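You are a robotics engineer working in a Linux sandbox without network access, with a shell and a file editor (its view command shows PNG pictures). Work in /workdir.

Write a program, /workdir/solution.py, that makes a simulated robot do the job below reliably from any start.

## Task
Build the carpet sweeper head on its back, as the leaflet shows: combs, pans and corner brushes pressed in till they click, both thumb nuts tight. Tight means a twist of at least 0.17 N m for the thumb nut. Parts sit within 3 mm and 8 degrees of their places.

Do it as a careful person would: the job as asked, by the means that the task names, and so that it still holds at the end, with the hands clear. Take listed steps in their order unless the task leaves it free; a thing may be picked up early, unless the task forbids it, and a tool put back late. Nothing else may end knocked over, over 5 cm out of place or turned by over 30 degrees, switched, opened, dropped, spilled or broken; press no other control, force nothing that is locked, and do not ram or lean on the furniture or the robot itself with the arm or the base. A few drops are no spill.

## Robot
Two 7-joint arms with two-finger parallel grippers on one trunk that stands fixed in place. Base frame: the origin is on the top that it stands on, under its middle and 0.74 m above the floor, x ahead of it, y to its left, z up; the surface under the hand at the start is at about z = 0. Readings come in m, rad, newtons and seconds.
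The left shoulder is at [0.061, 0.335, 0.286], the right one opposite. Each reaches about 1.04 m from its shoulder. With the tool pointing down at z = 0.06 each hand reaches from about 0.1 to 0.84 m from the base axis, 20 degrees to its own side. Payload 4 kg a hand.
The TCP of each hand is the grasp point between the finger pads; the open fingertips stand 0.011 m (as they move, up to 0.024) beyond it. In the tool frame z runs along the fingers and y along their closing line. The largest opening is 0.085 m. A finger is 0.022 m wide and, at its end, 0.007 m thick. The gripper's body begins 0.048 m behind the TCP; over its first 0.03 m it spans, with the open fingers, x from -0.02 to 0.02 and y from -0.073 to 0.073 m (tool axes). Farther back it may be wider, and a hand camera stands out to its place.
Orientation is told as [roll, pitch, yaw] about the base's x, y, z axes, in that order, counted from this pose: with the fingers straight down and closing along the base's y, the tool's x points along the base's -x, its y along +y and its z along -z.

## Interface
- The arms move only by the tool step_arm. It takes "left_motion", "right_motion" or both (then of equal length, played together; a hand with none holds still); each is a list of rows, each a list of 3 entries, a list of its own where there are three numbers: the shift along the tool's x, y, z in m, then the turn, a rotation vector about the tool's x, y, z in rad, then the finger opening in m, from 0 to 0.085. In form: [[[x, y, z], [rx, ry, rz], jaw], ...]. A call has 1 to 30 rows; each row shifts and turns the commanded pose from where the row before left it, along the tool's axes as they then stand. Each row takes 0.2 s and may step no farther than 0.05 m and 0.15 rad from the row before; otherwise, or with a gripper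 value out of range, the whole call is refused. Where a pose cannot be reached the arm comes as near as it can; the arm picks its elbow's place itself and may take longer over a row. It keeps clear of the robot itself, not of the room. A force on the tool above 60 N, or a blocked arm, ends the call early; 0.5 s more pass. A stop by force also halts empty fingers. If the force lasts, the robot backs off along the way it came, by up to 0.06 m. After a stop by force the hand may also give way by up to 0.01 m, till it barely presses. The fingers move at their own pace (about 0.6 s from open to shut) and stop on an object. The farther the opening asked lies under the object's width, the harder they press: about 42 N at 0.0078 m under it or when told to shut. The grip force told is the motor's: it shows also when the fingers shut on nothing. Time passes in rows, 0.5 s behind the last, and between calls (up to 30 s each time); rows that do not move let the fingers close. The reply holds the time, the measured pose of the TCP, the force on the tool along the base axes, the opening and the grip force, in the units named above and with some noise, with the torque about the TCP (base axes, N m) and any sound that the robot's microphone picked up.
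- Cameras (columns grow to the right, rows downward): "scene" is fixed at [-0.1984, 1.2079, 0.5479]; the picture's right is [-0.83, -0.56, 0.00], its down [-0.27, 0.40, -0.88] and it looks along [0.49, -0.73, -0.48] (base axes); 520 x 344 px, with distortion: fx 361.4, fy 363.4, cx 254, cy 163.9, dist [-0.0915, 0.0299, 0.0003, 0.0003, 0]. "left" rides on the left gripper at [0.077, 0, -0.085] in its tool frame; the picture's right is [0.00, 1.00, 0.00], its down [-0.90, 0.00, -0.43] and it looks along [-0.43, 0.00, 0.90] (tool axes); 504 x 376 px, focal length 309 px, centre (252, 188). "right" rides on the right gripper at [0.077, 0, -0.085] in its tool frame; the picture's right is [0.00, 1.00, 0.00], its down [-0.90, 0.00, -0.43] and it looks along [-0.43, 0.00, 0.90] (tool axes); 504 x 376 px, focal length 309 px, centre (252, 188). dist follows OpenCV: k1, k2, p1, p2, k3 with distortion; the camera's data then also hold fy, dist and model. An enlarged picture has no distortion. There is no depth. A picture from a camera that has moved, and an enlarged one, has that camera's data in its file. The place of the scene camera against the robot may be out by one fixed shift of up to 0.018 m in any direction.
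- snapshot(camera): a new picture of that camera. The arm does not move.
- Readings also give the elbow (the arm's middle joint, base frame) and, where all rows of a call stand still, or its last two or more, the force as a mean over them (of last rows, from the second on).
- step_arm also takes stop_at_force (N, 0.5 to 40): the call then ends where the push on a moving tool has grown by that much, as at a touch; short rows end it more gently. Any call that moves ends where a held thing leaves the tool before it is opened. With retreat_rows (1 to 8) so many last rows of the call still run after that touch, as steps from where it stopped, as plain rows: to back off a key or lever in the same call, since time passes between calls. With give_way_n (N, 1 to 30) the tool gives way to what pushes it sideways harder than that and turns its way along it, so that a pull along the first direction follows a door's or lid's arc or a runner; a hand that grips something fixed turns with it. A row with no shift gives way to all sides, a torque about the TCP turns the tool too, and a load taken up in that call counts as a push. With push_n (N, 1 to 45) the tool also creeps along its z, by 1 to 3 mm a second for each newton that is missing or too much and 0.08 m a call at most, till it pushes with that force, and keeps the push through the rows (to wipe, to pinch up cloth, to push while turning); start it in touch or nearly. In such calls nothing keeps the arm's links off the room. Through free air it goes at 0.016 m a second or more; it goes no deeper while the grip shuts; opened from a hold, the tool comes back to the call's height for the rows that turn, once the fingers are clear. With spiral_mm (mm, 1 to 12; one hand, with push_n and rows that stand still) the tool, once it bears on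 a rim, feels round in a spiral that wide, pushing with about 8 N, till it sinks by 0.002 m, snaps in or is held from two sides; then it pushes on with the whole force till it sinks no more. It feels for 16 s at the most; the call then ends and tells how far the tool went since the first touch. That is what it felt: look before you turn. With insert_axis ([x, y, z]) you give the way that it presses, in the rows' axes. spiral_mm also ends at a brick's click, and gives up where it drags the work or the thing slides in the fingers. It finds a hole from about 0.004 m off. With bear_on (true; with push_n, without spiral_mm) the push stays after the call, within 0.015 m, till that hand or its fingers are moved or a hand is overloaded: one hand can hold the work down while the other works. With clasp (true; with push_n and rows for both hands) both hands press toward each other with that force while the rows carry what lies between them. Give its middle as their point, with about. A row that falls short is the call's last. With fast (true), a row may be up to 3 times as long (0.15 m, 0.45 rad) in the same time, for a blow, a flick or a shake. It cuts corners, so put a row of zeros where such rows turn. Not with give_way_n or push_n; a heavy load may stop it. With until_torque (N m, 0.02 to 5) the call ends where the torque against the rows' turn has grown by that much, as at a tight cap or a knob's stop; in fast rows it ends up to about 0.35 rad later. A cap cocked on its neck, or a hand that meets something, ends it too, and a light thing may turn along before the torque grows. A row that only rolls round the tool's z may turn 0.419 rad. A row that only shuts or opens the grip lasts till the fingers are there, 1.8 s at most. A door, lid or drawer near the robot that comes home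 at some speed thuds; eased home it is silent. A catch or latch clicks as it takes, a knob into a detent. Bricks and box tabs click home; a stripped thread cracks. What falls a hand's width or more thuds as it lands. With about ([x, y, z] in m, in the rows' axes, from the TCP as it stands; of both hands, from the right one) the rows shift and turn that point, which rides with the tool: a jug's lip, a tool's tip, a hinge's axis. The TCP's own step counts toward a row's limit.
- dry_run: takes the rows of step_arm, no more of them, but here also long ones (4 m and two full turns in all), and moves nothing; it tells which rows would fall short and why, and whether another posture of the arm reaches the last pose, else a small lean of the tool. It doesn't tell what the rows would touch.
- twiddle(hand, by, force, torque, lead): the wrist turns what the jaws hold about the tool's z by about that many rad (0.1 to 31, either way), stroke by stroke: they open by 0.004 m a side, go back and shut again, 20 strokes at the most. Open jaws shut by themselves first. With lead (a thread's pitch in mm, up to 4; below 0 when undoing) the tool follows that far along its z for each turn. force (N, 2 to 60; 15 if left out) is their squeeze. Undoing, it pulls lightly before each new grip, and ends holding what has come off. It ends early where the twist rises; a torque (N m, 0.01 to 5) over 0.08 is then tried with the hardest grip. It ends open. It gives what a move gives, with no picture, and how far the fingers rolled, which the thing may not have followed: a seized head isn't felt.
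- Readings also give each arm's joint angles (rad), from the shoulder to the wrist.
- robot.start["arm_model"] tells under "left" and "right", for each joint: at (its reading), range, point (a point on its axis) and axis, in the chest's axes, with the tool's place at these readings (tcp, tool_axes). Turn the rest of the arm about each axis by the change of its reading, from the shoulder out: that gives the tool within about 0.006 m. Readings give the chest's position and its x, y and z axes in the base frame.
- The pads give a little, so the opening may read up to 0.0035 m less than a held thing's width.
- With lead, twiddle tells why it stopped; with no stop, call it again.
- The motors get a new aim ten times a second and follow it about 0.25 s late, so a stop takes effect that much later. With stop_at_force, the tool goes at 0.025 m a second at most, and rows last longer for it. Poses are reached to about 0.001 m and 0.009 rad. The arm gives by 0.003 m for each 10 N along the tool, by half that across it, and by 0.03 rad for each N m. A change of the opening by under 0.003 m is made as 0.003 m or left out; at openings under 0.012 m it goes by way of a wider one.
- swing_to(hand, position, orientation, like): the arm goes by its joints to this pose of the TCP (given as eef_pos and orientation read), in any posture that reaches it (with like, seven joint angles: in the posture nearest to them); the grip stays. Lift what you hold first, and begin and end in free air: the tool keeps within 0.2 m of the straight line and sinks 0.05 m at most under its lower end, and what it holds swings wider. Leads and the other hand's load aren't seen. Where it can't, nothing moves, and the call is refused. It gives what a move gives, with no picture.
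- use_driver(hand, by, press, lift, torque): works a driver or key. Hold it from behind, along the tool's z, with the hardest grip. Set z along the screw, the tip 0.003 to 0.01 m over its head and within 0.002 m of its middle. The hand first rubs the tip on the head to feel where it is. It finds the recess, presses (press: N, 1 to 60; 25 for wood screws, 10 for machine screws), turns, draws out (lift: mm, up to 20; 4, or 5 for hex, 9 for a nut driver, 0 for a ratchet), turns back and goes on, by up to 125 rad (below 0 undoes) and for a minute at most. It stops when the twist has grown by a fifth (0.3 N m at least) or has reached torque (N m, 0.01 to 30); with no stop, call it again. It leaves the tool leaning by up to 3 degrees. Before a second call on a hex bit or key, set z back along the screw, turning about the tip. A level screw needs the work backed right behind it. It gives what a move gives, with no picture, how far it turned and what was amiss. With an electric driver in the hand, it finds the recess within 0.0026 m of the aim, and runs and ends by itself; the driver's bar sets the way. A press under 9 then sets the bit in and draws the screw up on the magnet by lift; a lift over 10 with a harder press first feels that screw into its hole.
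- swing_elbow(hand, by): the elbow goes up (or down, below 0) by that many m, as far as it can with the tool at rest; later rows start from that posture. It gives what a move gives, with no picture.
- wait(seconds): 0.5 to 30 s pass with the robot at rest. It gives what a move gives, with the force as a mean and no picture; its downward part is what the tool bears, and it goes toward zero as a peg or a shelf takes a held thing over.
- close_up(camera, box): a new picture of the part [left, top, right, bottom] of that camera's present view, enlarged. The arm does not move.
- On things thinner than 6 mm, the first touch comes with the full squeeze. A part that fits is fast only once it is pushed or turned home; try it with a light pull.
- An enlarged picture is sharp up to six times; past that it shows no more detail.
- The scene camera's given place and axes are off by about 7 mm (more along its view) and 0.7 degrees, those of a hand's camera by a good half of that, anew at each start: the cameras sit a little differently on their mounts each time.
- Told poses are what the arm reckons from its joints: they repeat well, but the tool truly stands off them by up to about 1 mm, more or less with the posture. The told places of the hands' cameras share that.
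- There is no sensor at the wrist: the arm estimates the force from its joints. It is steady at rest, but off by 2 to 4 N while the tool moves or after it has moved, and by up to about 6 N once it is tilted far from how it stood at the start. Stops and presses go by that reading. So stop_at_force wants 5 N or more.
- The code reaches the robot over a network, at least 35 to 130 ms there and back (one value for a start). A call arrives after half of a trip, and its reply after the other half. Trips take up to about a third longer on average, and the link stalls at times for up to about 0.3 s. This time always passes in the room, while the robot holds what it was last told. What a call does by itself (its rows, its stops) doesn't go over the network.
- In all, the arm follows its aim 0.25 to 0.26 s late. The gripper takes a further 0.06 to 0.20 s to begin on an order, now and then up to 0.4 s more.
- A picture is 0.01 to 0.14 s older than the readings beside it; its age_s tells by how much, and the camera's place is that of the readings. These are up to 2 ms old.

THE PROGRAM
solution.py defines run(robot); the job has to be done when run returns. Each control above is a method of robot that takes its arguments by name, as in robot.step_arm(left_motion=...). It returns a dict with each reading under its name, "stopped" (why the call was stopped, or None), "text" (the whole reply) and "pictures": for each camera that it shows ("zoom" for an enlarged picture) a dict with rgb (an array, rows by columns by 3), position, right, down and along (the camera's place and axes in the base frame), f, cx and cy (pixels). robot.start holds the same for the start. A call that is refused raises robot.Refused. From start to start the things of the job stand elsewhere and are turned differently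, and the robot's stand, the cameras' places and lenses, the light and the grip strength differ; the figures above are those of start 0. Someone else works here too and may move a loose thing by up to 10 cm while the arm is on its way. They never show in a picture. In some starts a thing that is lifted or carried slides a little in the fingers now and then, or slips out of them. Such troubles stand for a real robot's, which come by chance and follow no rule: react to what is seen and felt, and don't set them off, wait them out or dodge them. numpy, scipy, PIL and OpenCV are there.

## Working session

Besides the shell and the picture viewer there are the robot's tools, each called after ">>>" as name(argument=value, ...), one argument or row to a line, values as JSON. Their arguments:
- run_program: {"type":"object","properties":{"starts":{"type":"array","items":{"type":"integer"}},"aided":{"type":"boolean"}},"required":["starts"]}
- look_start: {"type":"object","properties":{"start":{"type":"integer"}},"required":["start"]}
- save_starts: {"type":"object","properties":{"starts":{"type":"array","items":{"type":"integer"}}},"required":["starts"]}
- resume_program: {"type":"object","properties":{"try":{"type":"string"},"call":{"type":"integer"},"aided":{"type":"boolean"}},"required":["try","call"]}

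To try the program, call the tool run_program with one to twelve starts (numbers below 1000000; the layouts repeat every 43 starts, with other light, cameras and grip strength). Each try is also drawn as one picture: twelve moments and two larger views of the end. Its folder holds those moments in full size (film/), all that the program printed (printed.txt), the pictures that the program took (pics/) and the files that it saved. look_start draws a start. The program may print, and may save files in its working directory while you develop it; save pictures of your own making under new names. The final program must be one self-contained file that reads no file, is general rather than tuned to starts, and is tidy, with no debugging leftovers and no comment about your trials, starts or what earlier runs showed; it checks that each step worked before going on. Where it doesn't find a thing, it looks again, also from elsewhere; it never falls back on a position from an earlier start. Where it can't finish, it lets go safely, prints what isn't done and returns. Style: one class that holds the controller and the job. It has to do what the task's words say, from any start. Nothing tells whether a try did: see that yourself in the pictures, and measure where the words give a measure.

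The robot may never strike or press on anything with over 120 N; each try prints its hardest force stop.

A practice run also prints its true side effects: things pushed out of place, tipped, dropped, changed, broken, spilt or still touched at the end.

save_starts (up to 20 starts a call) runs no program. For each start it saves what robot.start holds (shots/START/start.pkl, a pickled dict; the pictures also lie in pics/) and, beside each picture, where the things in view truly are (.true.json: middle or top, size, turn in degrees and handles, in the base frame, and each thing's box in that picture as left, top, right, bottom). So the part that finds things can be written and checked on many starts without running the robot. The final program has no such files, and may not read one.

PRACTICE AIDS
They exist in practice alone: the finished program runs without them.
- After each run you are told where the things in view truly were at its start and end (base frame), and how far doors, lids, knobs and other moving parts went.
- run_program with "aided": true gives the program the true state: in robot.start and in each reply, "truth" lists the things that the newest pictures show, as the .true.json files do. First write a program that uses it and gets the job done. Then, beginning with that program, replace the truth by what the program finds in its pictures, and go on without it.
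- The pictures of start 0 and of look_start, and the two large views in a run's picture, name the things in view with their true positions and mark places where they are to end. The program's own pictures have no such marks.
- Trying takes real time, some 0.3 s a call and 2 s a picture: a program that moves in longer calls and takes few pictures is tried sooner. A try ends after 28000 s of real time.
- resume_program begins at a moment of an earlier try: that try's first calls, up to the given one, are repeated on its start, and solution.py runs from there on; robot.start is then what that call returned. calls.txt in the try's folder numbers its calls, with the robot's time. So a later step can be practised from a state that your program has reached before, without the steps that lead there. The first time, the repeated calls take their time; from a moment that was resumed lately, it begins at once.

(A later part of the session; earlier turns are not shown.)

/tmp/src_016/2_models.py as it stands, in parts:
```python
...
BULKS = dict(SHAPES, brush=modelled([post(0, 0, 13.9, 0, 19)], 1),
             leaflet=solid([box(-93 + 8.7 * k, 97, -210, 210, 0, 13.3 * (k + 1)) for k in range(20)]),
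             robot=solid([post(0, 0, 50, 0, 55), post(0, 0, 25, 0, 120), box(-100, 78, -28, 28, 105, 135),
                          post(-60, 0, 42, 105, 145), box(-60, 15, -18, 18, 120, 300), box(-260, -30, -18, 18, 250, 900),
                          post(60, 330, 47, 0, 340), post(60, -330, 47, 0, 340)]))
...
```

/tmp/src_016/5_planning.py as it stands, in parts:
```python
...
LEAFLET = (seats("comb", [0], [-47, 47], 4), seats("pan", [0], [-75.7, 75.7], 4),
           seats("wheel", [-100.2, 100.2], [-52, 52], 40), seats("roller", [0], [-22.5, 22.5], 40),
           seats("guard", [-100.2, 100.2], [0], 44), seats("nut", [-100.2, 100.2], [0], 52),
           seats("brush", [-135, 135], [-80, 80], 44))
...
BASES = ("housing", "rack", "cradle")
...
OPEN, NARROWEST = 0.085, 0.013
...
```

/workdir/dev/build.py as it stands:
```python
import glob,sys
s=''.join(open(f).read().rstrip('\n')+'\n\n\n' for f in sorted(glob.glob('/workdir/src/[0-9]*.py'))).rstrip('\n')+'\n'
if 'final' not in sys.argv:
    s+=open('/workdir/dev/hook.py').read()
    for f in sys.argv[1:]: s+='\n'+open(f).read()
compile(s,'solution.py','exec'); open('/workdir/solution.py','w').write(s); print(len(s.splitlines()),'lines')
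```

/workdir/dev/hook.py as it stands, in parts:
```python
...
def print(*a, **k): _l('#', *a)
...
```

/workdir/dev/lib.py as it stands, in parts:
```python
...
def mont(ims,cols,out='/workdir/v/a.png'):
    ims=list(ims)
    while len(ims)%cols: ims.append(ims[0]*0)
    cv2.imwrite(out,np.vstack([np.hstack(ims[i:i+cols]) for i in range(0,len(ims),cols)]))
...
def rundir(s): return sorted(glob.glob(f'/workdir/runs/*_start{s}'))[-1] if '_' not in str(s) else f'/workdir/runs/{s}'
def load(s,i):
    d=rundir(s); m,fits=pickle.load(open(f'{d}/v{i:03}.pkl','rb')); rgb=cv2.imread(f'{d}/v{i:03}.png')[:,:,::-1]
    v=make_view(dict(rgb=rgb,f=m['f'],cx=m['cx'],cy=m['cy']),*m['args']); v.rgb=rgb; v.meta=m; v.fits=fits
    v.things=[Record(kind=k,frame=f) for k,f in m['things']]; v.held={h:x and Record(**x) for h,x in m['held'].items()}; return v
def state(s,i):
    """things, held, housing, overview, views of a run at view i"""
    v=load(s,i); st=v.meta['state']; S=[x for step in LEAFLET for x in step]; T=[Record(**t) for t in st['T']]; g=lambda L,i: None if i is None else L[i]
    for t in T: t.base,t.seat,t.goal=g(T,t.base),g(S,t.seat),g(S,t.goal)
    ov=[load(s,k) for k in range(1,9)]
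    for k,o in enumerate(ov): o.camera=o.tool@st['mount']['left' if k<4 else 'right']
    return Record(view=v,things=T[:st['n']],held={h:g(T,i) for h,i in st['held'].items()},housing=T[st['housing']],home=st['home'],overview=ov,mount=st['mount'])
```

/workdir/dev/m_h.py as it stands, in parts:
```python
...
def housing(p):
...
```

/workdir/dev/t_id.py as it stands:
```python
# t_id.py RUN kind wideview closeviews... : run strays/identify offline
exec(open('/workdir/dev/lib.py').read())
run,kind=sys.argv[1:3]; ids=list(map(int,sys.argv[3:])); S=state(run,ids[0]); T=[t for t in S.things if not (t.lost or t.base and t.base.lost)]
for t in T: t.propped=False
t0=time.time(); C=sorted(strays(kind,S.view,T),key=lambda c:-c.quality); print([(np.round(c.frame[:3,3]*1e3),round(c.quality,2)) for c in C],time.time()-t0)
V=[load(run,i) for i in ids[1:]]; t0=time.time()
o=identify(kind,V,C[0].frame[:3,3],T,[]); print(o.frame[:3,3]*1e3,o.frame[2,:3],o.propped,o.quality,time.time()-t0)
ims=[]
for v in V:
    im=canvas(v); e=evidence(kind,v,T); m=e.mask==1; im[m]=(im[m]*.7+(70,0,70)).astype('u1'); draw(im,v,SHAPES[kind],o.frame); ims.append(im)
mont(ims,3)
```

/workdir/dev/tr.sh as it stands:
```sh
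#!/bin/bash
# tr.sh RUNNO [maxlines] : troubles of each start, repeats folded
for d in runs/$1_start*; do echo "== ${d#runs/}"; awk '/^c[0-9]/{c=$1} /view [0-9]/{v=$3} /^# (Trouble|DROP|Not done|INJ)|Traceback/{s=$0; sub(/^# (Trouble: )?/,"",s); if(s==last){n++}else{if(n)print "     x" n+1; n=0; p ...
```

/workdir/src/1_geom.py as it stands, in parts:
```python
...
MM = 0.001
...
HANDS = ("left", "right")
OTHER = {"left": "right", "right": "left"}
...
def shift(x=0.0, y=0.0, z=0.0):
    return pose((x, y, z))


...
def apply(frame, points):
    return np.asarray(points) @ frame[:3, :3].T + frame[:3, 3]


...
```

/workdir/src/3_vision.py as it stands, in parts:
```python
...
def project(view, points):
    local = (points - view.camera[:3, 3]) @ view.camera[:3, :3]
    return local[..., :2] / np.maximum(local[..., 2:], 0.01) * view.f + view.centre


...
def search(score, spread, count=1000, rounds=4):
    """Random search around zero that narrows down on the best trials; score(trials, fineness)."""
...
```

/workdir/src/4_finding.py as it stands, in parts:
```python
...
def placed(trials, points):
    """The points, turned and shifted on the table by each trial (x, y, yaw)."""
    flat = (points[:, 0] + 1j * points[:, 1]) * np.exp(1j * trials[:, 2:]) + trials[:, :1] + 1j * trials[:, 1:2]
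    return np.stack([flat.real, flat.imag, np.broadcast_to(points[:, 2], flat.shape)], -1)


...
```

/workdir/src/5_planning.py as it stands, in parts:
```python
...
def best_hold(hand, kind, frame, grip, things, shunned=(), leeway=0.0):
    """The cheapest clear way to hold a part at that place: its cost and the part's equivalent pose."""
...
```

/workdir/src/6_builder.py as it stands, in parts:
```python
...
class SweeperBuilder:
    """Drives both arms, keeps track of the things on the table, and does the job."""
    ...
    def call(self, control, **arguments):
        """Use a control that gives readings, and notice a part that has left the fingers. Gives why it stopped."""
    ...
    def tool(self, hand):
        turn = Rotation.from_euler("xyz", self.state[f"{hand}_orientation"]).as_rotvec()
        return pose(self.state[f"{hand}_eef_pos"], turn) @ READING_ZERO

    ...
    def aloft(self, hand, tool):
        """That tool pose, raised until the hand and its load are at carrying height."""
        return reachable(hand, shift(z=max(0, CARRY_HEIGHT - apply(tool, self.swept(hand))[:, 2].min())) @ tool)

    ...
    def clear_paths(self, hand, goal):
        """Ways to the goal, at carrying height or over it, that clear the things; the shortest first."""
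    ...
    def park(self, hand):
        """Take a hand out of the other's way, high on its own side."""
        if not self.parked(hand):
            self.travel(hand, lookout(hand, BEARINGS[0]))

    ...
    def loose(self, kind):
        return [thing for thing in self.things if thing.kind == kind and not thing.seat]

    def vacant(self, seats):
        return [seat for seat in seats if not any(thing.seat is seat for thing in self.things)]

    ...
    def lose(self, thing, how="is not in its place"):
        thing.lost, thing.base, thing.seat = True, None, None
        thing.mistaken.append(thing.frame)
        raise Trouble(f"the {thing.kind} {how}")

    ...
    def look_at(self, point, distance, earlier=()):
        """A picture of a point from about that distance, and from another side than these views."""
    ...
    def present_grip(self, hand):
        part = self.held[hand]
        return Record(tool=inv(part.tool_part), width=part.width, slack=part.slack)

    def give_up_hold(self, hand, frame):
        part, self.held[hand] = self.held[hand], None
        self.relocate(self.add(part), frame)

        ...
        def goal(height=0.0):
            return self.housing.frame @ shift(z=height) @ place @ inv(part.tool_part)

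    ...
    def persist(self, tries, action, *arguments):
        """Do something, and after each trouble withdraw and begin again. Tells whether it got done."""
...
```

```bash
cd /workdir && cat > dev/x_drop.py <<'EOF'
# dev: drop parts on purpose to practise the recovery (aided run)
_NAME={'comb':'brush comb','pan':'dust pan','guard':'wheel guard','nut':'thumb nut','brush':'corner brush','wheel':'sweeper wheel','roller':'brush roller','housing':'sweeper housing','rack':'rack','cradle':'cradle'}
_TR=[]; _RATE=globals().get('_RATE',1.0)
_look=SweeperBuilder.look
def _lk(b,hand):
    v=_look(b,hand); _TR.append(b.robot.truth or []); return v
SweeperBuilder.look=_lk
def _mid(t): return apply(t.frame,(BULKS[t.kind].low+BULKS[t.kind].high)/2)
def _true(b,thing,since):
    known=[_mid(t) for t in b.placed(thing) if t.kind==thing.kind]
    c=[t for L in _TR[since:] for t in L if t['name']==_NAME[thing.kind] and all(norm(np.array(t['centre'])-k)>.012 for k in known)]
    return min(c,key=lambda t:norm(np.array(t['centre'])-_mid(thing)),default=None)
_ex=SweeperBuilder.examine
def _exa(b,kind,point):
    o=_ex(b,kind,point); print('   EXAM',kind,'views',_N[1]-2,np.round(point*1e3),'->',np.round(_mid(o)*1e3),f'q{o.quality:.2f}'); return o
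SweeperBuilder.examine=_exa
_fa=SweeperBuilder.find_again
def _find(b,thing):
    n=len(_TR); v0=_N[1]+1; ok=False
    try: _fa(b,thing); ok=True
    finally:
        t=_true(b,thing,n)
        print('FOUND' if ok else 'NOTFOUND',thing.kind,f'v{v0}-{_N[1]}','prop' if thing.propped else thing.base.kind if thing.base else 'table','zrow',np.round(thing.frame[2,:3],2),
              t and (np.round((_mid(thing)-t['centre'])*1e3).tolist(),t['centre'][2],t.get('tilt')))
        if t and norm(_mid(thing)-t['centre'])>.015 and thing.kind not in BASES:
            V=[]
            for _ in range(3): V.append(b.look_at(np.array(t['centre']),.25,V))
            print('   TRUTHVIEWS',_N[1]-2)
SweeperBuilder.find_again=_find
_dl=SweeperBuilder.deliver
def _deliver(b,hand):
    part=b.held[hand]
    if not getattr(part,'dropped',0):
        part.dropped=1
        if b.rng.random()<_RATE:
            b.park(OTHER[hand]); u=b.rng.random(); tool=b.tool(hand)
            fr=best_hold(hand,part.kind,b.housing.frame@part.goal.place,b.present_grip(hand),b.placed())[1]
            path=None if fr is None or u<.35 else next(b.clear_paths(hand,b.aloft(hand,shift(z=.07)@fr@inv(part.tool_part))),None)
            if path is None:
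                top=b.aloft(hand,tool); rows=b.rows(hand,[shift(z=b.rng.random()*(top[2,3]-tool[2,3]))@tool]); k=len(rows)-1; mode='lift'
            else:
                rows=b.rows(hand,path); k=int(b.rng.uniform(0 if u<.8 else .7,1)*len(rows)); rows=rows[:k+2]; mode=f'way{k}/{len(path)}'
            b.jaw[hand]=min(OPEN,max(.016,part.width+.012))
            for r in rows[k:]: r[2]=b.jaw[hand]
            rows+=[[[0,0,0],[0,0,0],b.jaw[hand]]]*3; b.held[hand]=None
            for i in range(0,len(rows),30): b.call('step_arm',**{f'{hand}_motion':rows[i:i+30]})
            b.held[hand]=part; b.give_up_hold(hand,b.tool(hand)@part.tool_part); print('INJ',part.kind,mode,np.round(part.frame[:3,3]*1e3)); b.lose(part,'was dropped')
    return _dl(b,hand)
SweeperBuilder.deliver=_deliver
def _dev(b):
    b.rng=np.random.default_rng(int(abs(b.state['left_eef_pos'][0])*1e5)+globals().get('_SEED',0))
    if not b.persist(3,b.survey): return
    for step in LEAFLET:
        while b.vacant(step):
            if not b.persist(5,b.fill_a_seat,step):
                print('GIVEUP',step[0].kind)
                part=[x for x in b.held.values() if x]
                for hand in HANDS: b.persist(3,b.put_down,hand)
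                part=(part or sorted(b.loose(step[0].kind),key=lambda p:(not p.lost,not p.propped,not getattr(p,'dropped',0))))[0]
                part.seat=b.vacant(step)[0]; b.persist(2,b.withdraw)
                if b.housing.lost or step[0].kind=='guard': return
    b.survey=lambda:None; b.run()
EOF
sed -i 's/Trouble|DROP|Not done|INJ/Trouble|DROP|Not done|INJ|FOUND|NOTFOUND|GIVEUP/' dev/tr.sh; python3 dev/build.py dev/x_drop.py
```

```text
2036 lines
```

>>> run_program(
  starts=[1,2,3,5,7,9],
  aided=true,
)

```text
start 1: the program ran to its end; ended at 2116 s after 1330 calls; force stops 0; side effects: none; picture: runs/017_start1/film.png
truly, at the start (base frame, m): sweeper housing middle [0.268, 0.157, 0.03], turned 90.0 degrees; brush roller middle [0.157, 0.439, 0.028], turned -86.0 degrees; wheel guard middle [0.56, -0.195, 0.004], turned 1.0 degrees; brush roller middle [0.229, 0.443, 0.028], turned -86.0 degrees; wheel guard middle [0.332, -0.173, 0.004], turned 6.0 degrees; sweeper wheel middle [0.249, -0.031, 0.03], turned -93.0 degrees; sweeper wheel middle [0.246, -0.083, 0.03], turned -93.0 degrees; sweeper wheel middle [0.244, -0.135, 0.03], turned -93.0 degrees; sweeper wheel middle [0.24, -0.187, 0.03], turned -93.0 degrees; brush comb middle [0.439, 0.291, 0.019], turned -76.0 degrees; dust pan middle [0.34, 0.427, 0.02], turned -99.0 degrees; thumb nut middle [0.473, -0.397, 0.005], turned -67.0 degrees; brush comb middle [0.439, 0.037, 0.005], turned -113.0 degrees; dust pan middle [0.522, 0.492, 0.02], turned -157.0 degrees; thumb nut middle [0.462, -0.276, 0.005], turned -84.0 degrees; corner brush middle [0.327, -0.051, 0.01], turned 74.0 degrees
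truly, at the end (base frame, m): 
# FOUND brush v249-252 table zrow [ 0.  0. -1.] None
# Trouble: the brush is out of reach.
# FOUND brush v253-256 table zrow [-0.  0. -1.] None
# Trouble: the brush is out of reach.
# GIVEUP brush
# The sweeper head is built.
 real 1980

start 2: the program ran to its end; ended at 2480 s after 1581 calls; force stops 0; side effects: sweeper roller0 on the floor; picture: runs/017_start2/film.png
truly, at the start (base frame, m): sweeper housing middle [0.276, 0.24, 0.03], turned 97.0 degrees; brush roller middle [0.218, 0.529, 0.028], turned -84.0 degrees; wheel guard middle [0.413, 0.008, 0.004], turned -97.0 degrees; brush roller middle [0.29, 0.537, 0.028], turned -84.0 degrees; wheel guard middle [0.403, -0.059, 0.004], turned -82.0 degrees; sweeper wheel middle [0.225, 0.002, 0.03], turned -93.0 degrees; sweeper wheel middle [0.223, -0.05, 0.03], turned -93.0 degrees; sweeper wheel middle [0.22, -0.102, 0.03], turned -93.0 degrees; sweeper wheel middle [0.217, -0.154, 0.03], turned -93.0 degrees; brush comb middle [0.437, 0.349, 0.019], turned -89.0 degrees; dust pan middle [0.374, 0.606, 0.02], turned -97.0 degrees; thumb nut middle [0.652, -0.14, 0.005], turned 32.0 degrees; brush comb middle [0.458, 0.154, 0.019], turned -83.0 degrees; dust pan middle [0.459, 0.592, 0.02], turned -98.0 degrees; thumb nut middle [0.6, -0.005, 0.005], turned -13.0 degrees; corner brush middle [0.419, -0.219, 0.01], turned -132.0 degrees
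truly, at the end (base frame, m): sweeper housing middle [0.27, 0.233, 0.03], turned 96.0 degrees; wheel guard middle [0.26, 0.333, 0.048], turned -84.0 degrees; brush roller middle [0.292, 0.237, 0.04], turned -84.0 degrees; wheel guard middle [0.28, 0.124, 0.059], turned 91.0 degrees; sweeper wheel middle [0.333, 0.14, 0.04], turned -83.0 degrees; sweeper wheel middle [0.253, 0.203, 0.018], turned -47.0 degrees; sweeper wheel middle [0.229, 0.127, 0.04], turned -86.0 degrees; sweeper wheel middle [0.124, 0.112, 0.023], turned -151.0 degrees; brush comb middle [0.317, 0.238, 0.023], turned 96.0 degrees; dust pan middle [0.349, 0.241, 0.066], turned 97.0 degrees; brush comb middle [0.223, 0.228, 0.023], turned -84.0 degrees; dust pan middle [0.344, 0.242, 0.026], turned -84.0 degrees; thumb nut middle [0.6, -0.005, 0.005], turned -13.0 degrees; corner brush middle [0.419, -0.219, 0.01], turned -132.0 degrees; corner brush middle [0.552, -0.149, 0.01], turned -99.0 degrees; corner brush middle [0.353, -0.189, 0.01], turned -36.0 degrees
# Trouble: the guard does not go into its seat.
# Trouble: the right hand fell short.
# Trouble: the guard can't be passed to the other hand.
# Trouble: the guard can't be passed to the other hand.
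# Trouble: the guard can't be passed to the other hand.
# GIVEUP guard
 real 2393

start 3: the program ran to its end; ended at 2229 s after 1393 calls; force stops 0; side effects: none; picture: runs/017_start3/film.png
truly, at the start (base frame, m): sweeper housing middle [0.274, 0.61, 0.03], turned -88.0 degrees; brush roller middle [0.192, 0.936, 0.028], turned -90.0 degrees; wheel guard middle [0.325, 0.355, 0.004], turned -86.0 degrees; brush roller middle [0.264, 0.936, 0.028], turned -90.0 degrees; wheel guard middle [0.504, 0.303, 0.004], turned 39.0 degrees; sweeper wheel middle [0.183, 0.418, 0.03], turned -89.0 degrees; sweeper wheel middle [0.184, 0.366, 0.03], turned -89.0 degrees; sweeper wheel middle [0.185, 0.314, 0.03], turned -89.0 degrees; sweeper wheel middle [0.184, 0.262, 0.03], turned -89.0 degrees; brush comb middle [0.092, 0.653, 0.005], turned -75.0 degrees; dust pan middle [0.052, 0.87, 0.02], turned -94.0 degrees; thumb nut middle [0.176, 0.056, 0.005], turned 140.0 degrees; brush comb middle [0.415, 0.495, 0.019], turned -90.0 degrees; dust pan middle [0.355, 0.888, 0.02], turned -89.0 degrees; thumb nut middle [0.465, 0.143, 0.005], turned 51.0 degrees; corner brush middle [0.319, 0.411, 0.01], turned -97.0 degrees
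truly, at the end (base frame, m): sweeper housing middle [0.274, 0.608, 0.03], turned -88.0 degrees; brush roller middle [0.251, 0.608, 0.04], turned -88.0 degrees; wheel guard middle [0.276, 0.508, 0.052], turned 92.0 degrees; brush roller middle [0.298, 0.606, 0.047], turned -89.0 degrees; wheel guard middle [0.271, 0.708, 0.053], turned 93.0 degrees; sweeper wheel middle [0.182, 0.366, 0.03], turned -89.0 degrees; sweeper wheel middle [0.272, 0.786, 0.023], turned -101.0 degrees; sweeper wheel middle [0.219, 0.706, 0.04], turned -88.0 degrees; brush comb middle [0.227, 0.607, 0.023], turned -88.0 degrees; dust pan middle [0.349, 0.611, 0.024], turned 92.0 degrees; thumb nut middle [0.176, 0.056, 0.005], turned 140.0 degrees; dust pan middle [0.198, 0.606, 0.024], turned 92.0 degrees; corner brush middle [0.319, 0.411, 0.01], turned -97.0 degrees; corner brush middle [0.206, 0.158, 0.01], turned 10.0 degrees; corner brush middle [0.052, 0.519, 0.01], turned 148.0 degrees; corner brush middle [0.379, 0.08, 0.01], turned -31.0 degrees
# FOUND guard v245-248 table zrow [-0.  0.  1.] ([-1.0, 1.0, 0.0], 0.004, 0)
# Trouble: the guard does not go into its seat.
# Trouble: the guard does not go into its seat.
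# Trouble: the guard can't be passed to the other hand.
# Trouble: the guard can't be passed to the other hand.
# GIVEUP guard
 real 2122

start 5: the program ran to its end; ended at 3514 s after 1787 calls; force stops 2, the hardest at 79 N; side effects: none; picture: runs/017_start5/film.png
truly, at the start (base frame, m): sweeper housing middle [0.284, 0.184, 0.03], turned -89.0 degrees; brush roller middle [0.137, 0.486, 0.028], turned -72.0 degrees; wheel guard middle [0.09, 0.163, 0.004], turned -139.0 degrees; brush roller middle [0.206, 0.508, 0.028], turned -72.0 degrees; wheel guard middle [0.388, -0.06, 0.004], turned 97.0 degrees; sweeper wheel middle [0.222, -0.004, 0.03], turned -96.0 degrees; sweeper wheel middle [0.217, -0.056, 0.03], turned -96.0 degrees; sweeper wheel middle [0.211, -0.108, 0.03], turned -96.0 degrees; sweeper wheel middle [0.205, -0.159, 0.03], turned -96.0 degrees; brush comb middle [0.418, 0.314, 0.019], turned -92.0 degrees; dust pan middle [0.328, 0.461, 0.02], turned -80.0 degrees; brush comb middle [0.412, 0.073, 0.019], turned -90.0 degrees; dust pan middle [0.486, 0.534, 0.02], turned 158.0 degrees; thumb nut middle [0.526, -0.116, 0.005], turned 34.0 degrees; corner brush middle [0.188, -0.233, 0.01], turned -122.0 degrees; corner brush middle [0.249, -0.215, 0.01], turned -155.0 degrees
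truly, at the end (base frame, m): sweeper housing middle [0.278, 0.188, 0.03], turned -91.0 degrees; brush roller middle [0.256, 0.189, 0.04], turned -91.0 degrees; wheel guard middle [0.193, 0.129, 0.048], turned 150.0 degrees; brush roller middle [0.301, 0.188, 0.04], turned 89.0 degrees; wheel guard middle [0.465, -0.054, 0.004], turned 96.0 degrees; sweeper wheel middle [0.224, 0.089, 0.04], turned -91.0 degrees; sweeper wheel middle [0.222, 0.024, 0.023], turned -138.0 degrees; sweeper wheel middle [0.328, 0.088, 0.04], turned -91.0 degrees; sweeper wheel middle [0.332, 0.287, 0.04], turned -91.0 degrees; brush comb middle [0.325, 0.188, 0.023], turned -91.0 degrees; dust pan middle [0.354, 0.187, 0.024], turned -91.0 degrees; thumb nut middle [0.258, -0.278, 0.005], turned -20.0 degrees; brush comb middle [0.231, 0.189, 0.023], turned -91.0 degrees; dust pan middle [0.202, 0.19, 0.024], turned 89.0 degrees; corner brush middle [0.188, -0.233, 0.01], turned -122.0 degrees; corner brush middle [0.249, -0.215, 0.01], turned -155.0 degrees
# Trouble: the right hand was stopped on its way.
# NOTFOUND guard v292-369 table zrow [-0.01  0.07  1.  ] ([14.0, -4.0, 67.0], 0.048, 0)
# Trouble: the right hand was stopped on its way.
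# NOTFOUND guard v373-404 table zrow [-0.01  0.07  1.  ] ([14.0, -4.0, 67.0], 0.048, 0)
# Trouble: there is no place to look from.
# GIVEUP guard
 real 2980

start 7: the program ran to its end; ended at 2743 s after 1457 calls; force stops 0; side effects: none; picture: runs/017_start7/film.png
truly, at the start (base frame, m): sweeper housing middle [0.265, 0.274, 0.03], turned 87.0 degrees; brush roller middle [0.146, 0.557, 0.028], turned -75.0 degrees; wheel guard middle [0.449, -0.004, 0.004], turned -99.0 degrees; brush roller middle [0.216, 0.575, 0.028], turned -75.0 degrees; wheel guard middle [0.325, -0.076, 0.004], turned -177.0 degrees; sweeper wheel middle [0.229, 0.038, 0.03], turned -86.0 degrees; sweeper wheel middle [0.233, -0.013, 0.03], turned -86.0 degrees; sweeper wheel middle [0.236, -0.065, 0.03], turned -86.0 degrees; sweeper wheel middle [0.239, -0.117, 0.03], turned -86.0 degrees; brush comb middle [0.44, 0.426, 0.005], turned 73.0 degrees; dust pan middle [0.343, 0.639, 0.02], turned 92.0 degrees; thumb nut middle [0.55, -0.127, 0.005], turned -35.0 degrees; brush comb middle [0.407, 0.172, 0.019], turned -86.0 degrees; dust pan middle [0.554, 0.631, 0.02], turned -96.0 degrees; thumb nut middle [0.062, -0.087, 0.005], turned 169.0 degrees; corner brush middle [0.082, 0.084, 0.01], turned -154.0 degrees
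truly, at the end (base frame, m): 
# FOUND brush v318-321 table zrow [ 0.  1. -0.] None
# Trouble: the brush is out of reach.
# FOUND brush v322-325 table zrow [0. 1. 0.] None
# Trouble: the brush is out of reach.
# GIVEUP brush
# The sweeper head is built.
 real 2491

start 9: the program ran to its end; ended at 1680 s after 926 calls; force stops 0; side effects: none; picture: runs/017_start9/film.png
truly, at the start (base frame, m): sweeper housing middle [0.32, 0.236, 0.03], turned -91.0 degrees; brush roller middle [0.157, 0.58, 0.028], turned -111.0 degrees; wheel guard middle [0.404, 0.035, 0.004], turned -85.0 degrees; wheel guard middle [0.374, -0.297, 0.004], turned 118.0 degrees; sweeper wheel middle [0.253, 0.01, 0.03], turned -93.0 degrees; sweeper wheel middle [0.251, -0.041, 0.03], turned -93.0 degrees; sweeper wheel middle [0.248, -0.093, 0.03], turned -93.0 degrees; sweeper wheel middle [0.244, -0.145, 0.03], turned -93.0 degrees; brush comb middle [0.469, 0.365, 0.005], turned 84.0 degrees; thumb nut middle [0.479, -0.08, 0.005], turned -82.0 degrees; dust pan middle [0.476, 0.584, 0.02], turned 84.0 degrees; corner brush middle [0.633, -0.056, 0.01], turned 49.0 degrees; corner brush middle [0.182, -0.224, 0.01], turned -104.0 degrees; corner brush middle [0.547, -0.086, 0.01], turned -166.0 degrees; corner brush middle [0.474, -0.194, 0.01], turned 137.0 degrees; sweeper leaflet middle [0.609, 0.25, 0.133], turned -90.0 degrees
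truly, at the end (base frame, m): sweeper housing middle [0.317, 0.237, 0.03], turned -91.0 degrees; brush roller middle [0.294, 0.238, 0.04], turned 89.0 degrees; wheel guard middle [0.404, 0.034, 0.004], turned -86.0 degrees; brush roller middle [0.339, 0.238, 0.043], turned 89.0 degrees; wheel guard middle [0.344, 0.069, 0.009], turned -104.0 degrees; sweeper wheel middle [0.367, 0.136, 0.04], turned -91.0 degrees; sweeper wheel middle [0.37, 0.336, 0.04], turned -91.0 degrees; sweeper wheel middle [0.297, -0.077, 0.014], turned -100.0 degrees; sweeper wheel middle [0.263, 0.138, 0.04], turned -91.0 degrees; brush comb middle [0.27, 0.238, 0.023], turned 89.0 degrees; dust pan middle [0.392, 0.235, 0.024], turned -91.0 degrees; thumb nut middle [0.479, -0.08, 0.005], turned -82.0 degrees; brush comb middle [0.364, 0.236, 0.023], turned 89.0 degrees; dust pan middle [0.241, 0.238, 0.024], turned -91.0 degrees; corner brush middle [0.633, -0.056, 0.01], turned 49.0 degrees; corner brush middle [0.182, -0.224, 0.01], turned -104.0 degrees
# Trouble: the guard is out of reach.
# FOUND guard v190-193 prop zrow [0.1  0.03 0.99] ([1.0, 1.0, 0.0], 0.009, 173)
# Trouble: the guard is out of reach.
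# FOUND guard v194-207 prop zrow [-0.1  -0.03  0.99] ([1.0, 1.0, 0.0], 0.009, 173)
# Trouble: the guard is out of reach.
# GIVEUP guard
 real 2004
```

```bash
cd /workdir; cat > dev/trs.py <<'EOF'
import sys,re,glob
# trs.py RUNNO [starts] : compact story of each start
for d in sorted(glob.glob(f'/workdir/runs/{sys.argv[1]}_start*')):
    if len(sys.argv)>2 and d.split('start')[1] not in sys.argv[2:]: continue
    print('==',d.split('/')[-1]); o='';v=c=0; last=None; n=0
    for l in open(d+'/log.txt'):
        m=re.match(r'c(\d+)( view (\d+))?',l)
        if m: c=m[1]; v=m[3] or v; continue
        l=l.strip()
        if l.startswith('# INJ'): print(o[:420]) if o else 0; w=l.split(); o=f'{w[2]} {w[3]} v{v}:'; last=None
        elif 'was dropped' in l: pass
        elif l.startswith(('# FOUND','# NOTFOUND')):
            m=re.match(r'# (\w+) \w+ (\S+) (\w+) zrow \[(.*?)\] (.*)',l); e=re.findall(r'-?[\d.]+',m[5])
            s=f" {'F' if m[1]=='FOUND' else 'NOTF'}[{m[2]} {m[3]} {float(m[4].split()[2]):.2f}"+(f" e{max(abs(float(x)) for x in e[:3]):.0f} z{float(e[3])*1e3:.0f} t{e[4]}]" if e else ' ?]')
            if n<2: o+=s
        elif l.startswith('# Trouble') or l.startswith(('# GIVEUP','Traceback','# Not done')):
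            s=l[2:].replace('Trouble: ','').replace('the ','').rstrip('.')
            n=n+1 if s==last else 0; last=s
            o+=f' | v{v} {s}' if not n else '+'
        elif l.startswith('#    lower'): w=l.split(); o+=' ok' if w[3]=='True' else f' miss{l.split()[-1].rstrip("]")}'; n=0
    print(o[:420])
EOF
python3 dev/trs.py 017
```

```text
== 017_start1
comb way0/6 v11: F[v12-15 table 1.00 e1 z19 t0] ok
comb lift v23: F[v24-27 table -0.15 e1 z5 t99] ok
pan lift v37: F[v38-41 table 1.00 e2 z20 t0] ok
pan way8/10 v49: F[v50-53 prop 0.74 e2 z52 t39] ok
wheel lift v64: F[v65-68 rack 1.00 e1 z30 t11] ok
wheel way5/10 v77: F[v78-81 table 1.00 e3 z27 t7] ok
wheel way1/7 v90: F[v91-94 table 1.00 e5 z30 t11]
wheel way6/11 v97: F[v98-101 prop 0.58 e1 z31 t142] | v105 wheel can't be gripped that way ok ok
roller lift v120: F[v121-124 cradle 1.00 e2 z31 t48] ok
roller way14/16 v133: F[v134-139 prop -0.89 e0 z25 t112] | v143 roller can't be gripped that way ok
guard lift v152: F[v153-156 table 1.00 e1 z4 t0] ok
guard lift v165: F[v166-169 table 1.00 e1 z4 t0] ok
nut way5/24 v178: F[v179-182 table 1.00 e2 z5 t0]
nut lift v185: F[v186-189 table 1.00 e2 z5 t0] | v189 nut is out of reach F[v190-193 table 1.00 e2 z5 t0]+ F[v194-197 table 1.00 e2 z5 t0]+ | v197 GIVEUP nut | v197 nut is out of reach F[v198-201 table 1.00 e2 z5 t0]+ F[v202-205 table 1.00 e2 z5 t0]+++ | v213 GIVEUP nut
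brush lift v216: F[v217-220 table -1.00 ?]
brush way3/8 v223: F[v224-227 table 1.00 e2 z10 t0]
brush lift v230: F[v231-234 table 1.00 ?] ok ok | v244 right hand has no clear way++++ | v244 GIVEUP brush | v244 right hand has no clear way | v245 brush can't be gripped that way
brush way7/14 v248: F[v249-252 table -1.00 ?] | v252 brush is out of reach F[v253-256 table -1.00 ?]+ | v256 GIVEUP brush
== 017_start2
comb way0/7 v11: F[v12-15 table 1.00 e1 z19 t0] ok
comb way0/21 v23: F[v24-27 table 1.00 e1 z19 t0] ok
pan way11/11 v35: F[v36-39 prop -0.10 e4 z27 t10] | v39 pan is out of reach F[v40-43 prop -0.26 e15 z27 t10]+ F[v47-50 prop -0.94 e13 z27 t10]++ | v56 GIVEUP pan
pan way6/11 v59: F[v60-63 table 1.00 e2 z20 t0] miss43.6 miss43.7 miss43.9 miss43.9 miss43.8 miss43.9 | v78 pan does not go into its seat miss43.7 miss43.7 miss43.6 miss43.8 miss43.6 miss43.7+ miss43.1 miss43.3 miss43.1 miss43.2 miss43.1 miss+ miss43.9 miss miss43.7 miss44.1 miss miss43.9+ | v123 GIVEUP pan
wheel way4/10 v126: F[v127-133 prop -0.32 e5 z14 t84] miss3.7 miss3.8 miss3.9 miss5.6 miss3.7 miss7.4 | v150 wheel does not go into its seat
wheel way0/11 v153: F[v154-157 rack 1.00 e1 z30 t34]
wheel way14/15 v160: F[v161-164 prop -0.24 e4 z14 t74] | v168 wheel can't be gripped that way | v168 GIVEUP wheel ok ok
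wheel way7/12 v183: F[v184-187 prop -0.34 e4 z18 t109] | v187 wheel is out of reach F[v188-191 prop -0.01 e5 z18 t109]+ F[v192-195 prop 0.05 e6 z18 t109]++ | v202 GIVEUP wheel
roller way18/18 v205: F[v206-212 prop 0.66 e2 z53 t36]
roller way7/20 v218: NOTF[v219-231 table 1.00 e829 z-719 t56] | v231 there is no place to look from NOTF[v232-231 table 1.00 ?] | v231 right hand has no clear way NOTF[v232-244 table 1.00 e829 z-719 t56] | v244 there is no place to look from | v244 GIVEUP roller | v245 roller can't be gripped that way | v247 roller is not in its place F[v248-251 table 1.00 e1 z21 t116] ok
guard way7/8 v260: F[v261-264 table 1.00 e2 z4 t180]
guard way6/12 v267: F[v268-274 prop 0.94 e2 z33 t20] ok miss5.8 miss8.2 miss8.4 miss3.8 miss3.9 miss4.7 | v298 guard does not go into its seat miss16.6 miss15.4 miss16.7 miss | v311 right hand fell short | v311 guard can't be passed to other hand++ | v311 GIVEUP guard
== 017_start3
comb lift v11: F[v12-15 table 1.00 e0 z19 t0] ok
comb lift v23: F[v24-27 table -0.15 e1 z5 t99] ok
pan way4/8 v37: F[v38-41 table -0.01 e2 z18 t87]
pan lift v44: F[v45-48 table 1.00 e1 z20 t0] ok ok
wheel way9/11 v66: F[v67-70 prop -0.13 e4 z18 t101] | v70 wheel is out of reach F[v71-74 prop -0.30 e2 z18 t101]+ F[v75-78 prop -0.27 e2 z18 t101]++ | v82 GIVEUP wheel
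wheel way15/17 v85: F[v86-89 prop 0.29 e4 z18 t101] | v89 wheel is out of reach F[v90-93 prop 0.80 e0 z54 t46] | v98 wheel is not in its place F[v99-102 prop -0.28 e3 z18 t101] | v102 wheel is out of reach F[v103-106 prop 0.15 e3 z18 t101]+ | v106 GIVEUP wheel
wheel way11/15 v109: F[v110-113 prop -0.30 e3 z18 t101] | v113 wheel is out of reach F[v114-117 prop -0.18 e3 z18 t101]+ F[v118-121 table 1.00 e1 z23 t45] ok
wheel lift v130: F[v131-134 prop 0.59 e0 z54 t16] | v138 wheel can't be gripped that way | v140 wheel is not in its place F[v141-144 prop 0.25 e3 z18 t101] | v144 wheel is out of reach F[v145-148 prop -0.36 e3 z18 t101]+ | v148 GIVEUP wheel
roller way7/10 v151: F[v152-155 prop -0.27 e0 z50 t53]
roller lift v161: F[v162-165 cradle 1.00 e1 z31 t16] ok | v172 roller can't be gripped that way miss8.1 miss7.5 miss9.8 | v183 roller is not seen as it was gripped miss9.9 miss9.1 miss9.1 miss8.8 miss8.9 miss9.2 | v198 roller does not go into its seat miss miss8.9 miss miss miss8.8 miss9.5+ miss7.5 miss7.5 miss8.3 miss7.2 miss8.9 miss+ | v228 GIVEUP roller
guard lift v231: F[v232-235 table 1.00 e1 z4 t0] ok
guard way0/7 v244: F[v245-248 table 1.00 e1 z4 t0] miss9.5 miss9.3 miss9.4 miss8.9 miss miss7.2 | v263 guard does not go into its seat miss3.3 miss3.7 miss3.4 miss17.1 miss3.5 miss4.1+ | v278 guard can't be passed to other hand+ | v278 GIVEUP guard
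== 017_start5
comb way20/22 v11: F[v12-15 prop 0.87 e1 z58 t30]
comb lift v21: F[v22-25 table 1.00 e0 z19 t0] ok | v33 comb slipped out of right hand F[v34-37 table 1.00 e1 z19 t0] ok | v45 pan slipped out of left hand F[v46-49 table 1.00 e2 z20 t0]
pan way11/17 v52: F[v53-56 prop 1.00 e1 z64 t0] ok
pan lift v67: F[v68-71 table 1.00 e1 z20 t0] | v74 pan slipped out of left hand F[v75-78 table 1.00 e1 z20 t0] ok
wheel way7/10 v86: F[v87-93 prop -0.36 e108 z23 t8] | v98 wheel is not in its place F[v99-102 table 1.00 e1 z23 t8]
wheel way5/7 v105: F[v106-112 prop -0.03 e1 z24 t158] | v112 wheel is out of reach F[v113-119 prop -0.33 e10 z24 t158] | v124 fingers did not shut on wheel | v124 GIVEUP wheel
wheel way0/9 v127: F[v128-131 rack 1.00 e1 z30 t34] ok
wheel lift v140: F[v141-147 rack 1.00 e1 z30 t11] ok | v154 wheel is not in its place F[v155-158 table 1.00 e1 z23 t2] miss ok
roller way10/21 v169: F[v170-175 prop -0.01 e1 z25 t148]
roller way26/18 v181: F[v182-188 prop -0.68 e1 z31 t151] | v188 right hand has no clear way | v192 roller can't be gripped that way ok+ ok | v206 guard is not in its place F[v207-210 table 1.00 e0 z4 t0]
guard way12/20 v213: NOTF[v214-288 table 1.00 e67 z48 t0] | v291 right hand was stopped on its way NOTF[v292-369 table 1.00 e67 z48 t0]+ NOTF[v373-404 table 1.00 e67 z48 t0] | v407 there is no place to look from | v407 GIVEUP guard
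== 017_start7
comb lift v11: F[v12-15 table 1.00 e1 z19 t0] ok
comb lift v23: F[v24-27 table -0.16 e1 z5 t99] | v30 comb slipped out of left hand F[v31-34 table -0.16 e1 z5 t99] ok
pan way18/18 v44: F[v45-48 prop 1.00 e1 z63 t1] ok
pan way10/12 v59: F[v60-63 prop -0.00 e9 z18 t87] | v63 pan is out of reach F[v64-67 prop -0.01 e9 z18 t87]+ F[v68-71 prop -0.00 e8 z18 t87] ok
wheel lift v81: F[v82-85 rack 1.00 e1 z30 t1]
wheel way1/7 v88: F[v89-95 table 1.00 e6 z30 t11] ok
wheel way5/17 v104: F[v105-108 prop 0.15 e4 z14 t70] | v112 wheel can't be gripped that way ok
wheel way12/15 v121: F[v122-125 prop 0.75 e1 z54 t22] | v129 wheel is not in its place F[v130-133 table 1.00 e0 z23 t32]+ F[v136-139 table 1.00 e1 z23 t32]++ | v147 GIVEUP wheel ok
roller lift v156: F[v157-160 cradle 1.00 e0 z28 t3] ok
roller way32/18 v169: F[v170-174 prop 0.23 e0 z36 t22] | v178 roller can't be gripped that way ok
guard lift v187: F[v188-191 table 1.00 e1 z4 t0] ok
guard way12/19 v200: F[v201-204 table 1.00 e1 z4 t0] ok
nut way13/21 v217: F[v218-221 table 1.00 ?]
nut way0/19 v224: F[v225-228 table 1.00 ?] | v228 nut is out of reach F[v229-232 table 1.00 ?]+ F[v233-236 table 1.00 ?]+ | v236 GIVEUP nut | v236 nut is out of reach F[v237-240 table 1.00 ?]+ F[v241-244 table 1.00 ?]+++ | v252 GIVEUP nut
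brush way5/11 v255: F[v256-259 table -1.00 ?]
brush lift v262: F[v263-266 table 1.00 ?] ok
brush lift v274: F[v275-278 table -1.00 ?]
brush lift v281: F[v282-285 table 0.00 ?] | v285 brush is out of reach F[v286-289 table -1.00 ?]+ F[v290-293 table -1.00 ?]+ | v293 GIVEUP brush | v293 brush is out of reach F[v294-297 table -1.00 ?]+ F[v298-301 table -1.00 ?]+++ | v309 GIVEUP brush | v309 brush is out of reach F[v310-313 table 0.00 ?]+ F[v314-317 table 0.00 ?]+++ | v325 GIVEUP brush
== 017_start9
comb lift v11: F[v12-15 table -0.15 e1 z5 t99] ok
comb lift v25: F[v26-29 table -0.16 e1 z5 t99] ok
pan way4/12 v39: F[v40-43 table 1.00 e2 z20 t0]
pan way2/13 v46: F[v47-50 table 1.00 e2 z20 t0] ok ok
wheel way2/11 v63: F[v64-67 prop -0.31 e6 z14 t110]
wheel way3/9 v73: F[v74-77 prop -0.15 e6 z14 t85] | v77 wheel is out of reach F[v78-81 prop 0.29 e7 z14 t85]+ F[v82-88 prop 0.23 e6 z14 t85]+ | v88 GIVEUP wheel
wheel lift v91: F[v92-95 rack 1.00 e1 z30 t11]
wheel lift v98: F[v99-102 rack 1.00 e1 z30 t11] ok | v109 wheel can't be gripped that way ok ok
roller way24/13 v124: F[v125-128 prop 0.73 e2 z33 t169] | v132 roller is not in its place F[v133-139 table 1.00 e1 z21 t157]
roller lift v142: F[v143-146 table 1.00 e1 z28 t11] | v148 roller is not in its place F[v149-152 cradle 1.00 e1 z28 t11] ok ok
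guard way13/14 v167: F[v168-178 prop 0.99 e1 z9 t173] | v178 guard is out of reach F[v179-189 prop 0.99 e2 z9 t173]+ F[v190-193 prop 0.99 e1 z9 t173]++ | v207 GIVEUP guard
```

```bash
cd /workdir && cat > dev/slips.py <<'EOF'
import sys,re,glob,numpy as np
for d in sorted(sum([glob.glob(f'/workdir/runs/{r}_start*') for r in sys.argv[1:]],[])):
    L=open(d+'/log.txt').read().split('\n'); grips=0; out=[]
    for i,l in enumerate(L):
        if re.search(r'grip/set_jaw',l): g=i; grips+=1
        if 'slipped out' in l and 'Trouble' in l:
            S=[re.match(r'c\d+ t(\d+) (\w) (\S+) n(\d+) \[(.*?)\]',x) for x in L[g:i]]; S=[m for m in S if m]
            P=[np.array(m[5].split(),float) for m in S]
            out.append(f"   grip#{grips} {l.split()[3]} dt{int(S[-1][1])-int(S[0][1])} d{np.round(P[-1]-P[0])} {S[-1][3]} n{S[-1][4]} "+str(re.findall(r'row \d+',L[i-1])))
    if out: print(d[-12:],grips,'grips'); print('\n'.join(out))
EOF
python3 dev/slips.py 015 016 017; grep -h -B1 "slipped" runs/017_start5/log.txt | cut -c1-330 | head -4
```

```text
/015_start35 11 grips
   grip#11 roller dt2 d[ 15. -12.  74.] insert/travel n30 ['row 4']
/015_start38 4 grips
   grip#4 pan dt407 d[ -37. -558.  377.] find_again/travel n14 ['row 9']
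s/015_start7 23 grips
   grip#15 guard dt4 d[ 65. 203.  81.] insert/travel n20 ['row 9']
s/016_start0 11 grips
   grip#4 comb dt0 d[0. 0. 0.] take/grip/set_jaw n2 ['row 4']
   grip#9 wheel dt5 d[108. 146.  86.] insert/travel n24 ['row 15']
/016_start11 21 grips
   grip#1 comb dt4 d[ 1.  6. 94.] hand_over/travel n29 ['row 4']
   grip#21 brush dt89 d[209. 224. 391.] _find/find_again/travel n22 ['row 22']
s/016_start6 18 grips
   grip#16 brush dt3 d[ 8.  2. 82.] insert/travel n30 ['row 3']
s/017_start5 28 grips
   grip#5 comb dt2 d[-0.  1. 30.] _dev n4 ['row 4']
   grip#7 pan dt2 d[-1. -0. 30.] _dev n4 ['row 4']
   grip#12 pan dt3 d[ 0.  0. 51.] insert/take_aim/travel n13 ['row 1']
s/017_start7 38 grips
   grip#4 comb dt4 d[  7. -13. 111.] _deliver/hand_over/travel n22 ['row 4']
c158 t308 r _dev n4 [ 559.  -222.7   70.8] F [-1.8, 0.6, 0.2] o0.0 g35 stopped in row 4 (right hand): the held thing left the tool; the commanded pose is now the measured one
# Trouble: the comb slipped out of the right hand.
--
c227 t420 l _dev n4 [486.  535.3  73.4] F [-1.6, -0.3, 0.4] o0.0 g38 stopped in row 4 (left hand): the held thing left the tool; the commanded pose is now the measured one
```

```bash
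cd /workdir && grep -h -E "EXAM brush" runs/017_start1/log.txt runs/017_start7/log.txt | cut -c1-100 | awk '!s[$9$10$11]++' | head -12; cat > dev/exam.py <<'EOF'
# exam.py kind half run:view ... : crops of the three examine views round the examined point, with the fitted model
exec(open('/workdir/dev/lib.py').read())
import re
kind,half=sys.argv[1],float(sys.argv[2])*MM; ims=[]
for a in sys.argv[3:]:
    run,i=a.split(':'); i=int(i); l=[x for x in open(rundir(run)+'/log.txt') if f'EXAM {kind} views {i} ' in x][0]
    p=np.array(re.findall(r'\[(.*?)\]',l)[0].split(),float)*MM
    for k in range(3):
        v=load(run,i+k); c=project(v,p); h=half*v.f/norm(v.camera[:3,3]-p); s=124/h
        im=cv2.warpAffine(np.ascontiguousarray(v.rgb[:,:,::-1]),np.array([[s,0,124-s*c[0]],[0,s,124-s*c[1]]]),(248,248),flags=cv2.INTER_CUBIC)
        if k==0: cv2.putText(im,a[4:],(2,12),0,.45,(0,255,255))
        ims.append(im)
mont(ims,6)
EOF
python3 dev/exam.py brush 35 017_start1:218 017_start1:225 017_start1:232 017_start1:250 017_start7:257 017_start7:264 017_start7:276 017_start7:283
```

```text
#    EXAM brush views 218 [ 218. -306.   25.] -> [ 219. -306.   10.] q1.00
#    EXAM brush views 225 [335. -25.  25.] -> [336. -25.   8.] q0.91
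#    EXAM brush views 250 [119. 168.  25.] -> [119. 167.   9.] q0.98
#    EXAM brush views 257 [488.  -3.  25.] -> [489.  -2.   9.] q0.99
#    EXAM brush views 264 [426. -83.  25.] -> [426. -81.   9.] q0.89
#    EXAM brush views 283 [74. 82. 25.] -> [77. 81. 13.] q0.88
#    EXAM brush views 287 [489.  -1.  25.] -> [490.  -2.   9.] q0.99
#    EXAM brush views 291 [490.  -0.  25.] -> [490.  -3.   9.] q0.99
#    EXAM brush views 311 [74. 86. 25.] -> [75. 80. 13.] q0.92
#    EXAM brush views 319 [74. 86. 25.] -> [76. 80. 13.] q0.92
```

View /workdir/v/a.png

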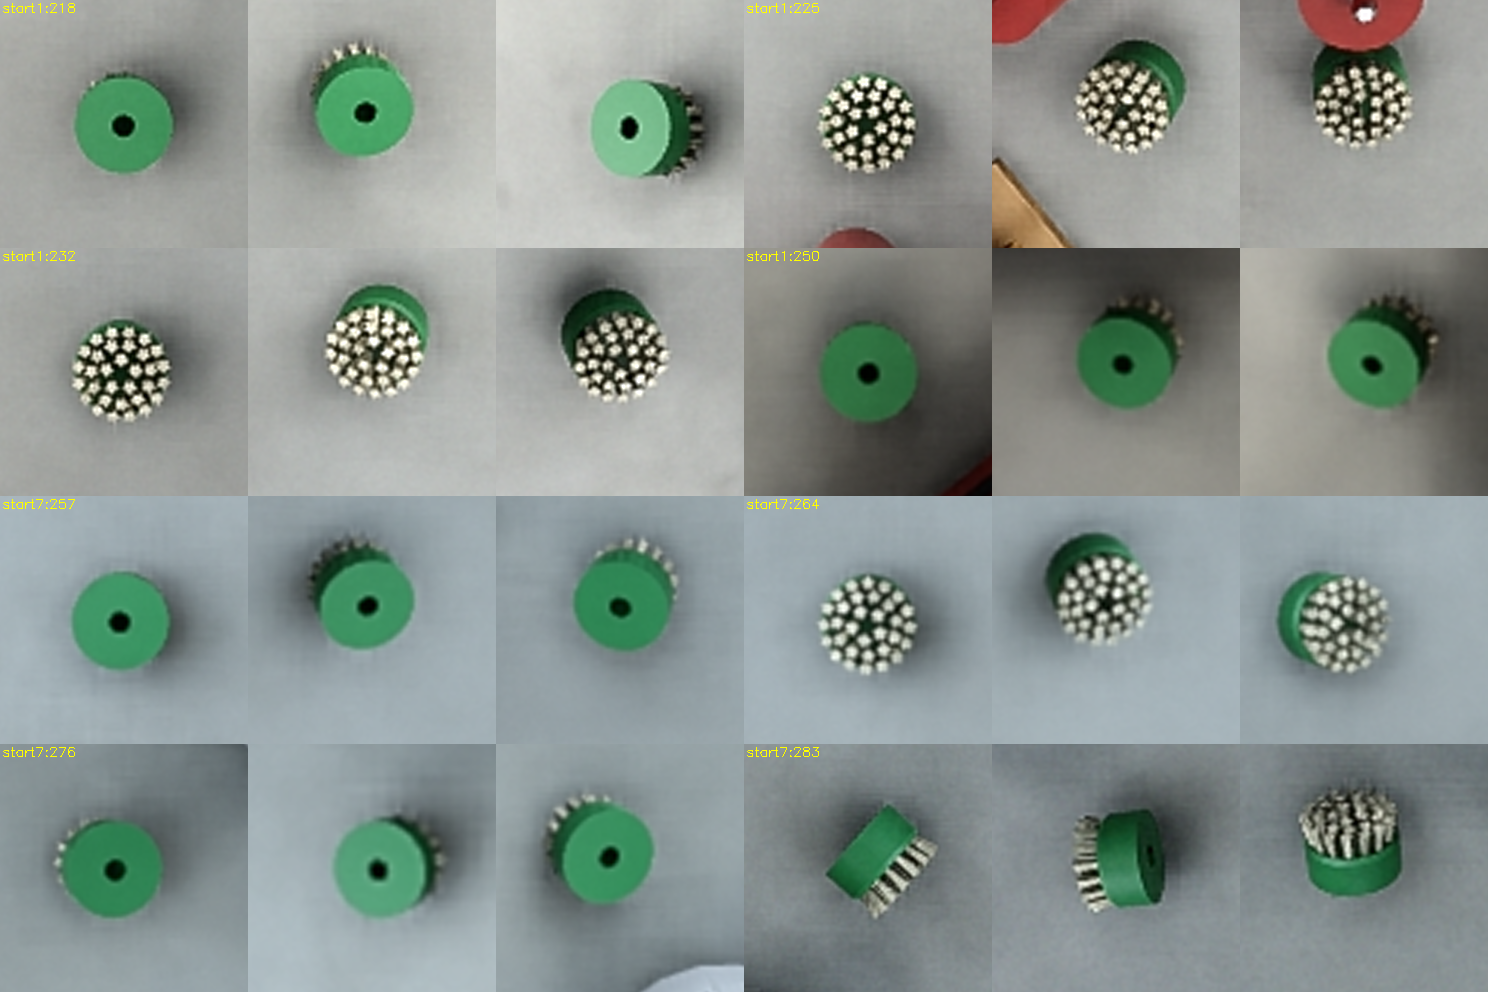

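```bash
cd /workdir && python3 dev/exam.py guard 95 017_start2:262 017_start3:233 && cp v/a.png /tmp/g.png && python3 dev/exam.py nut 25 017_start1:180 017_start1:187 017_start7:219 017_start7:226 && cp v/a.png /tmp/n.png && python3 dev/exam.py wheel 55 017_start9:65 017_start9:75 017_start3:68 017_start3:91 017_start5:107 017_start7:131 && python3 -c "
import cv2,numpy as np
cv2.imwrite('/workdir/v/a.png',np.vstack([cv2.imread(f) for f in ('/tmp/g.png','/tmp/n.png','/workdir/v/a.png')]))"
```

```text
(no output)
```

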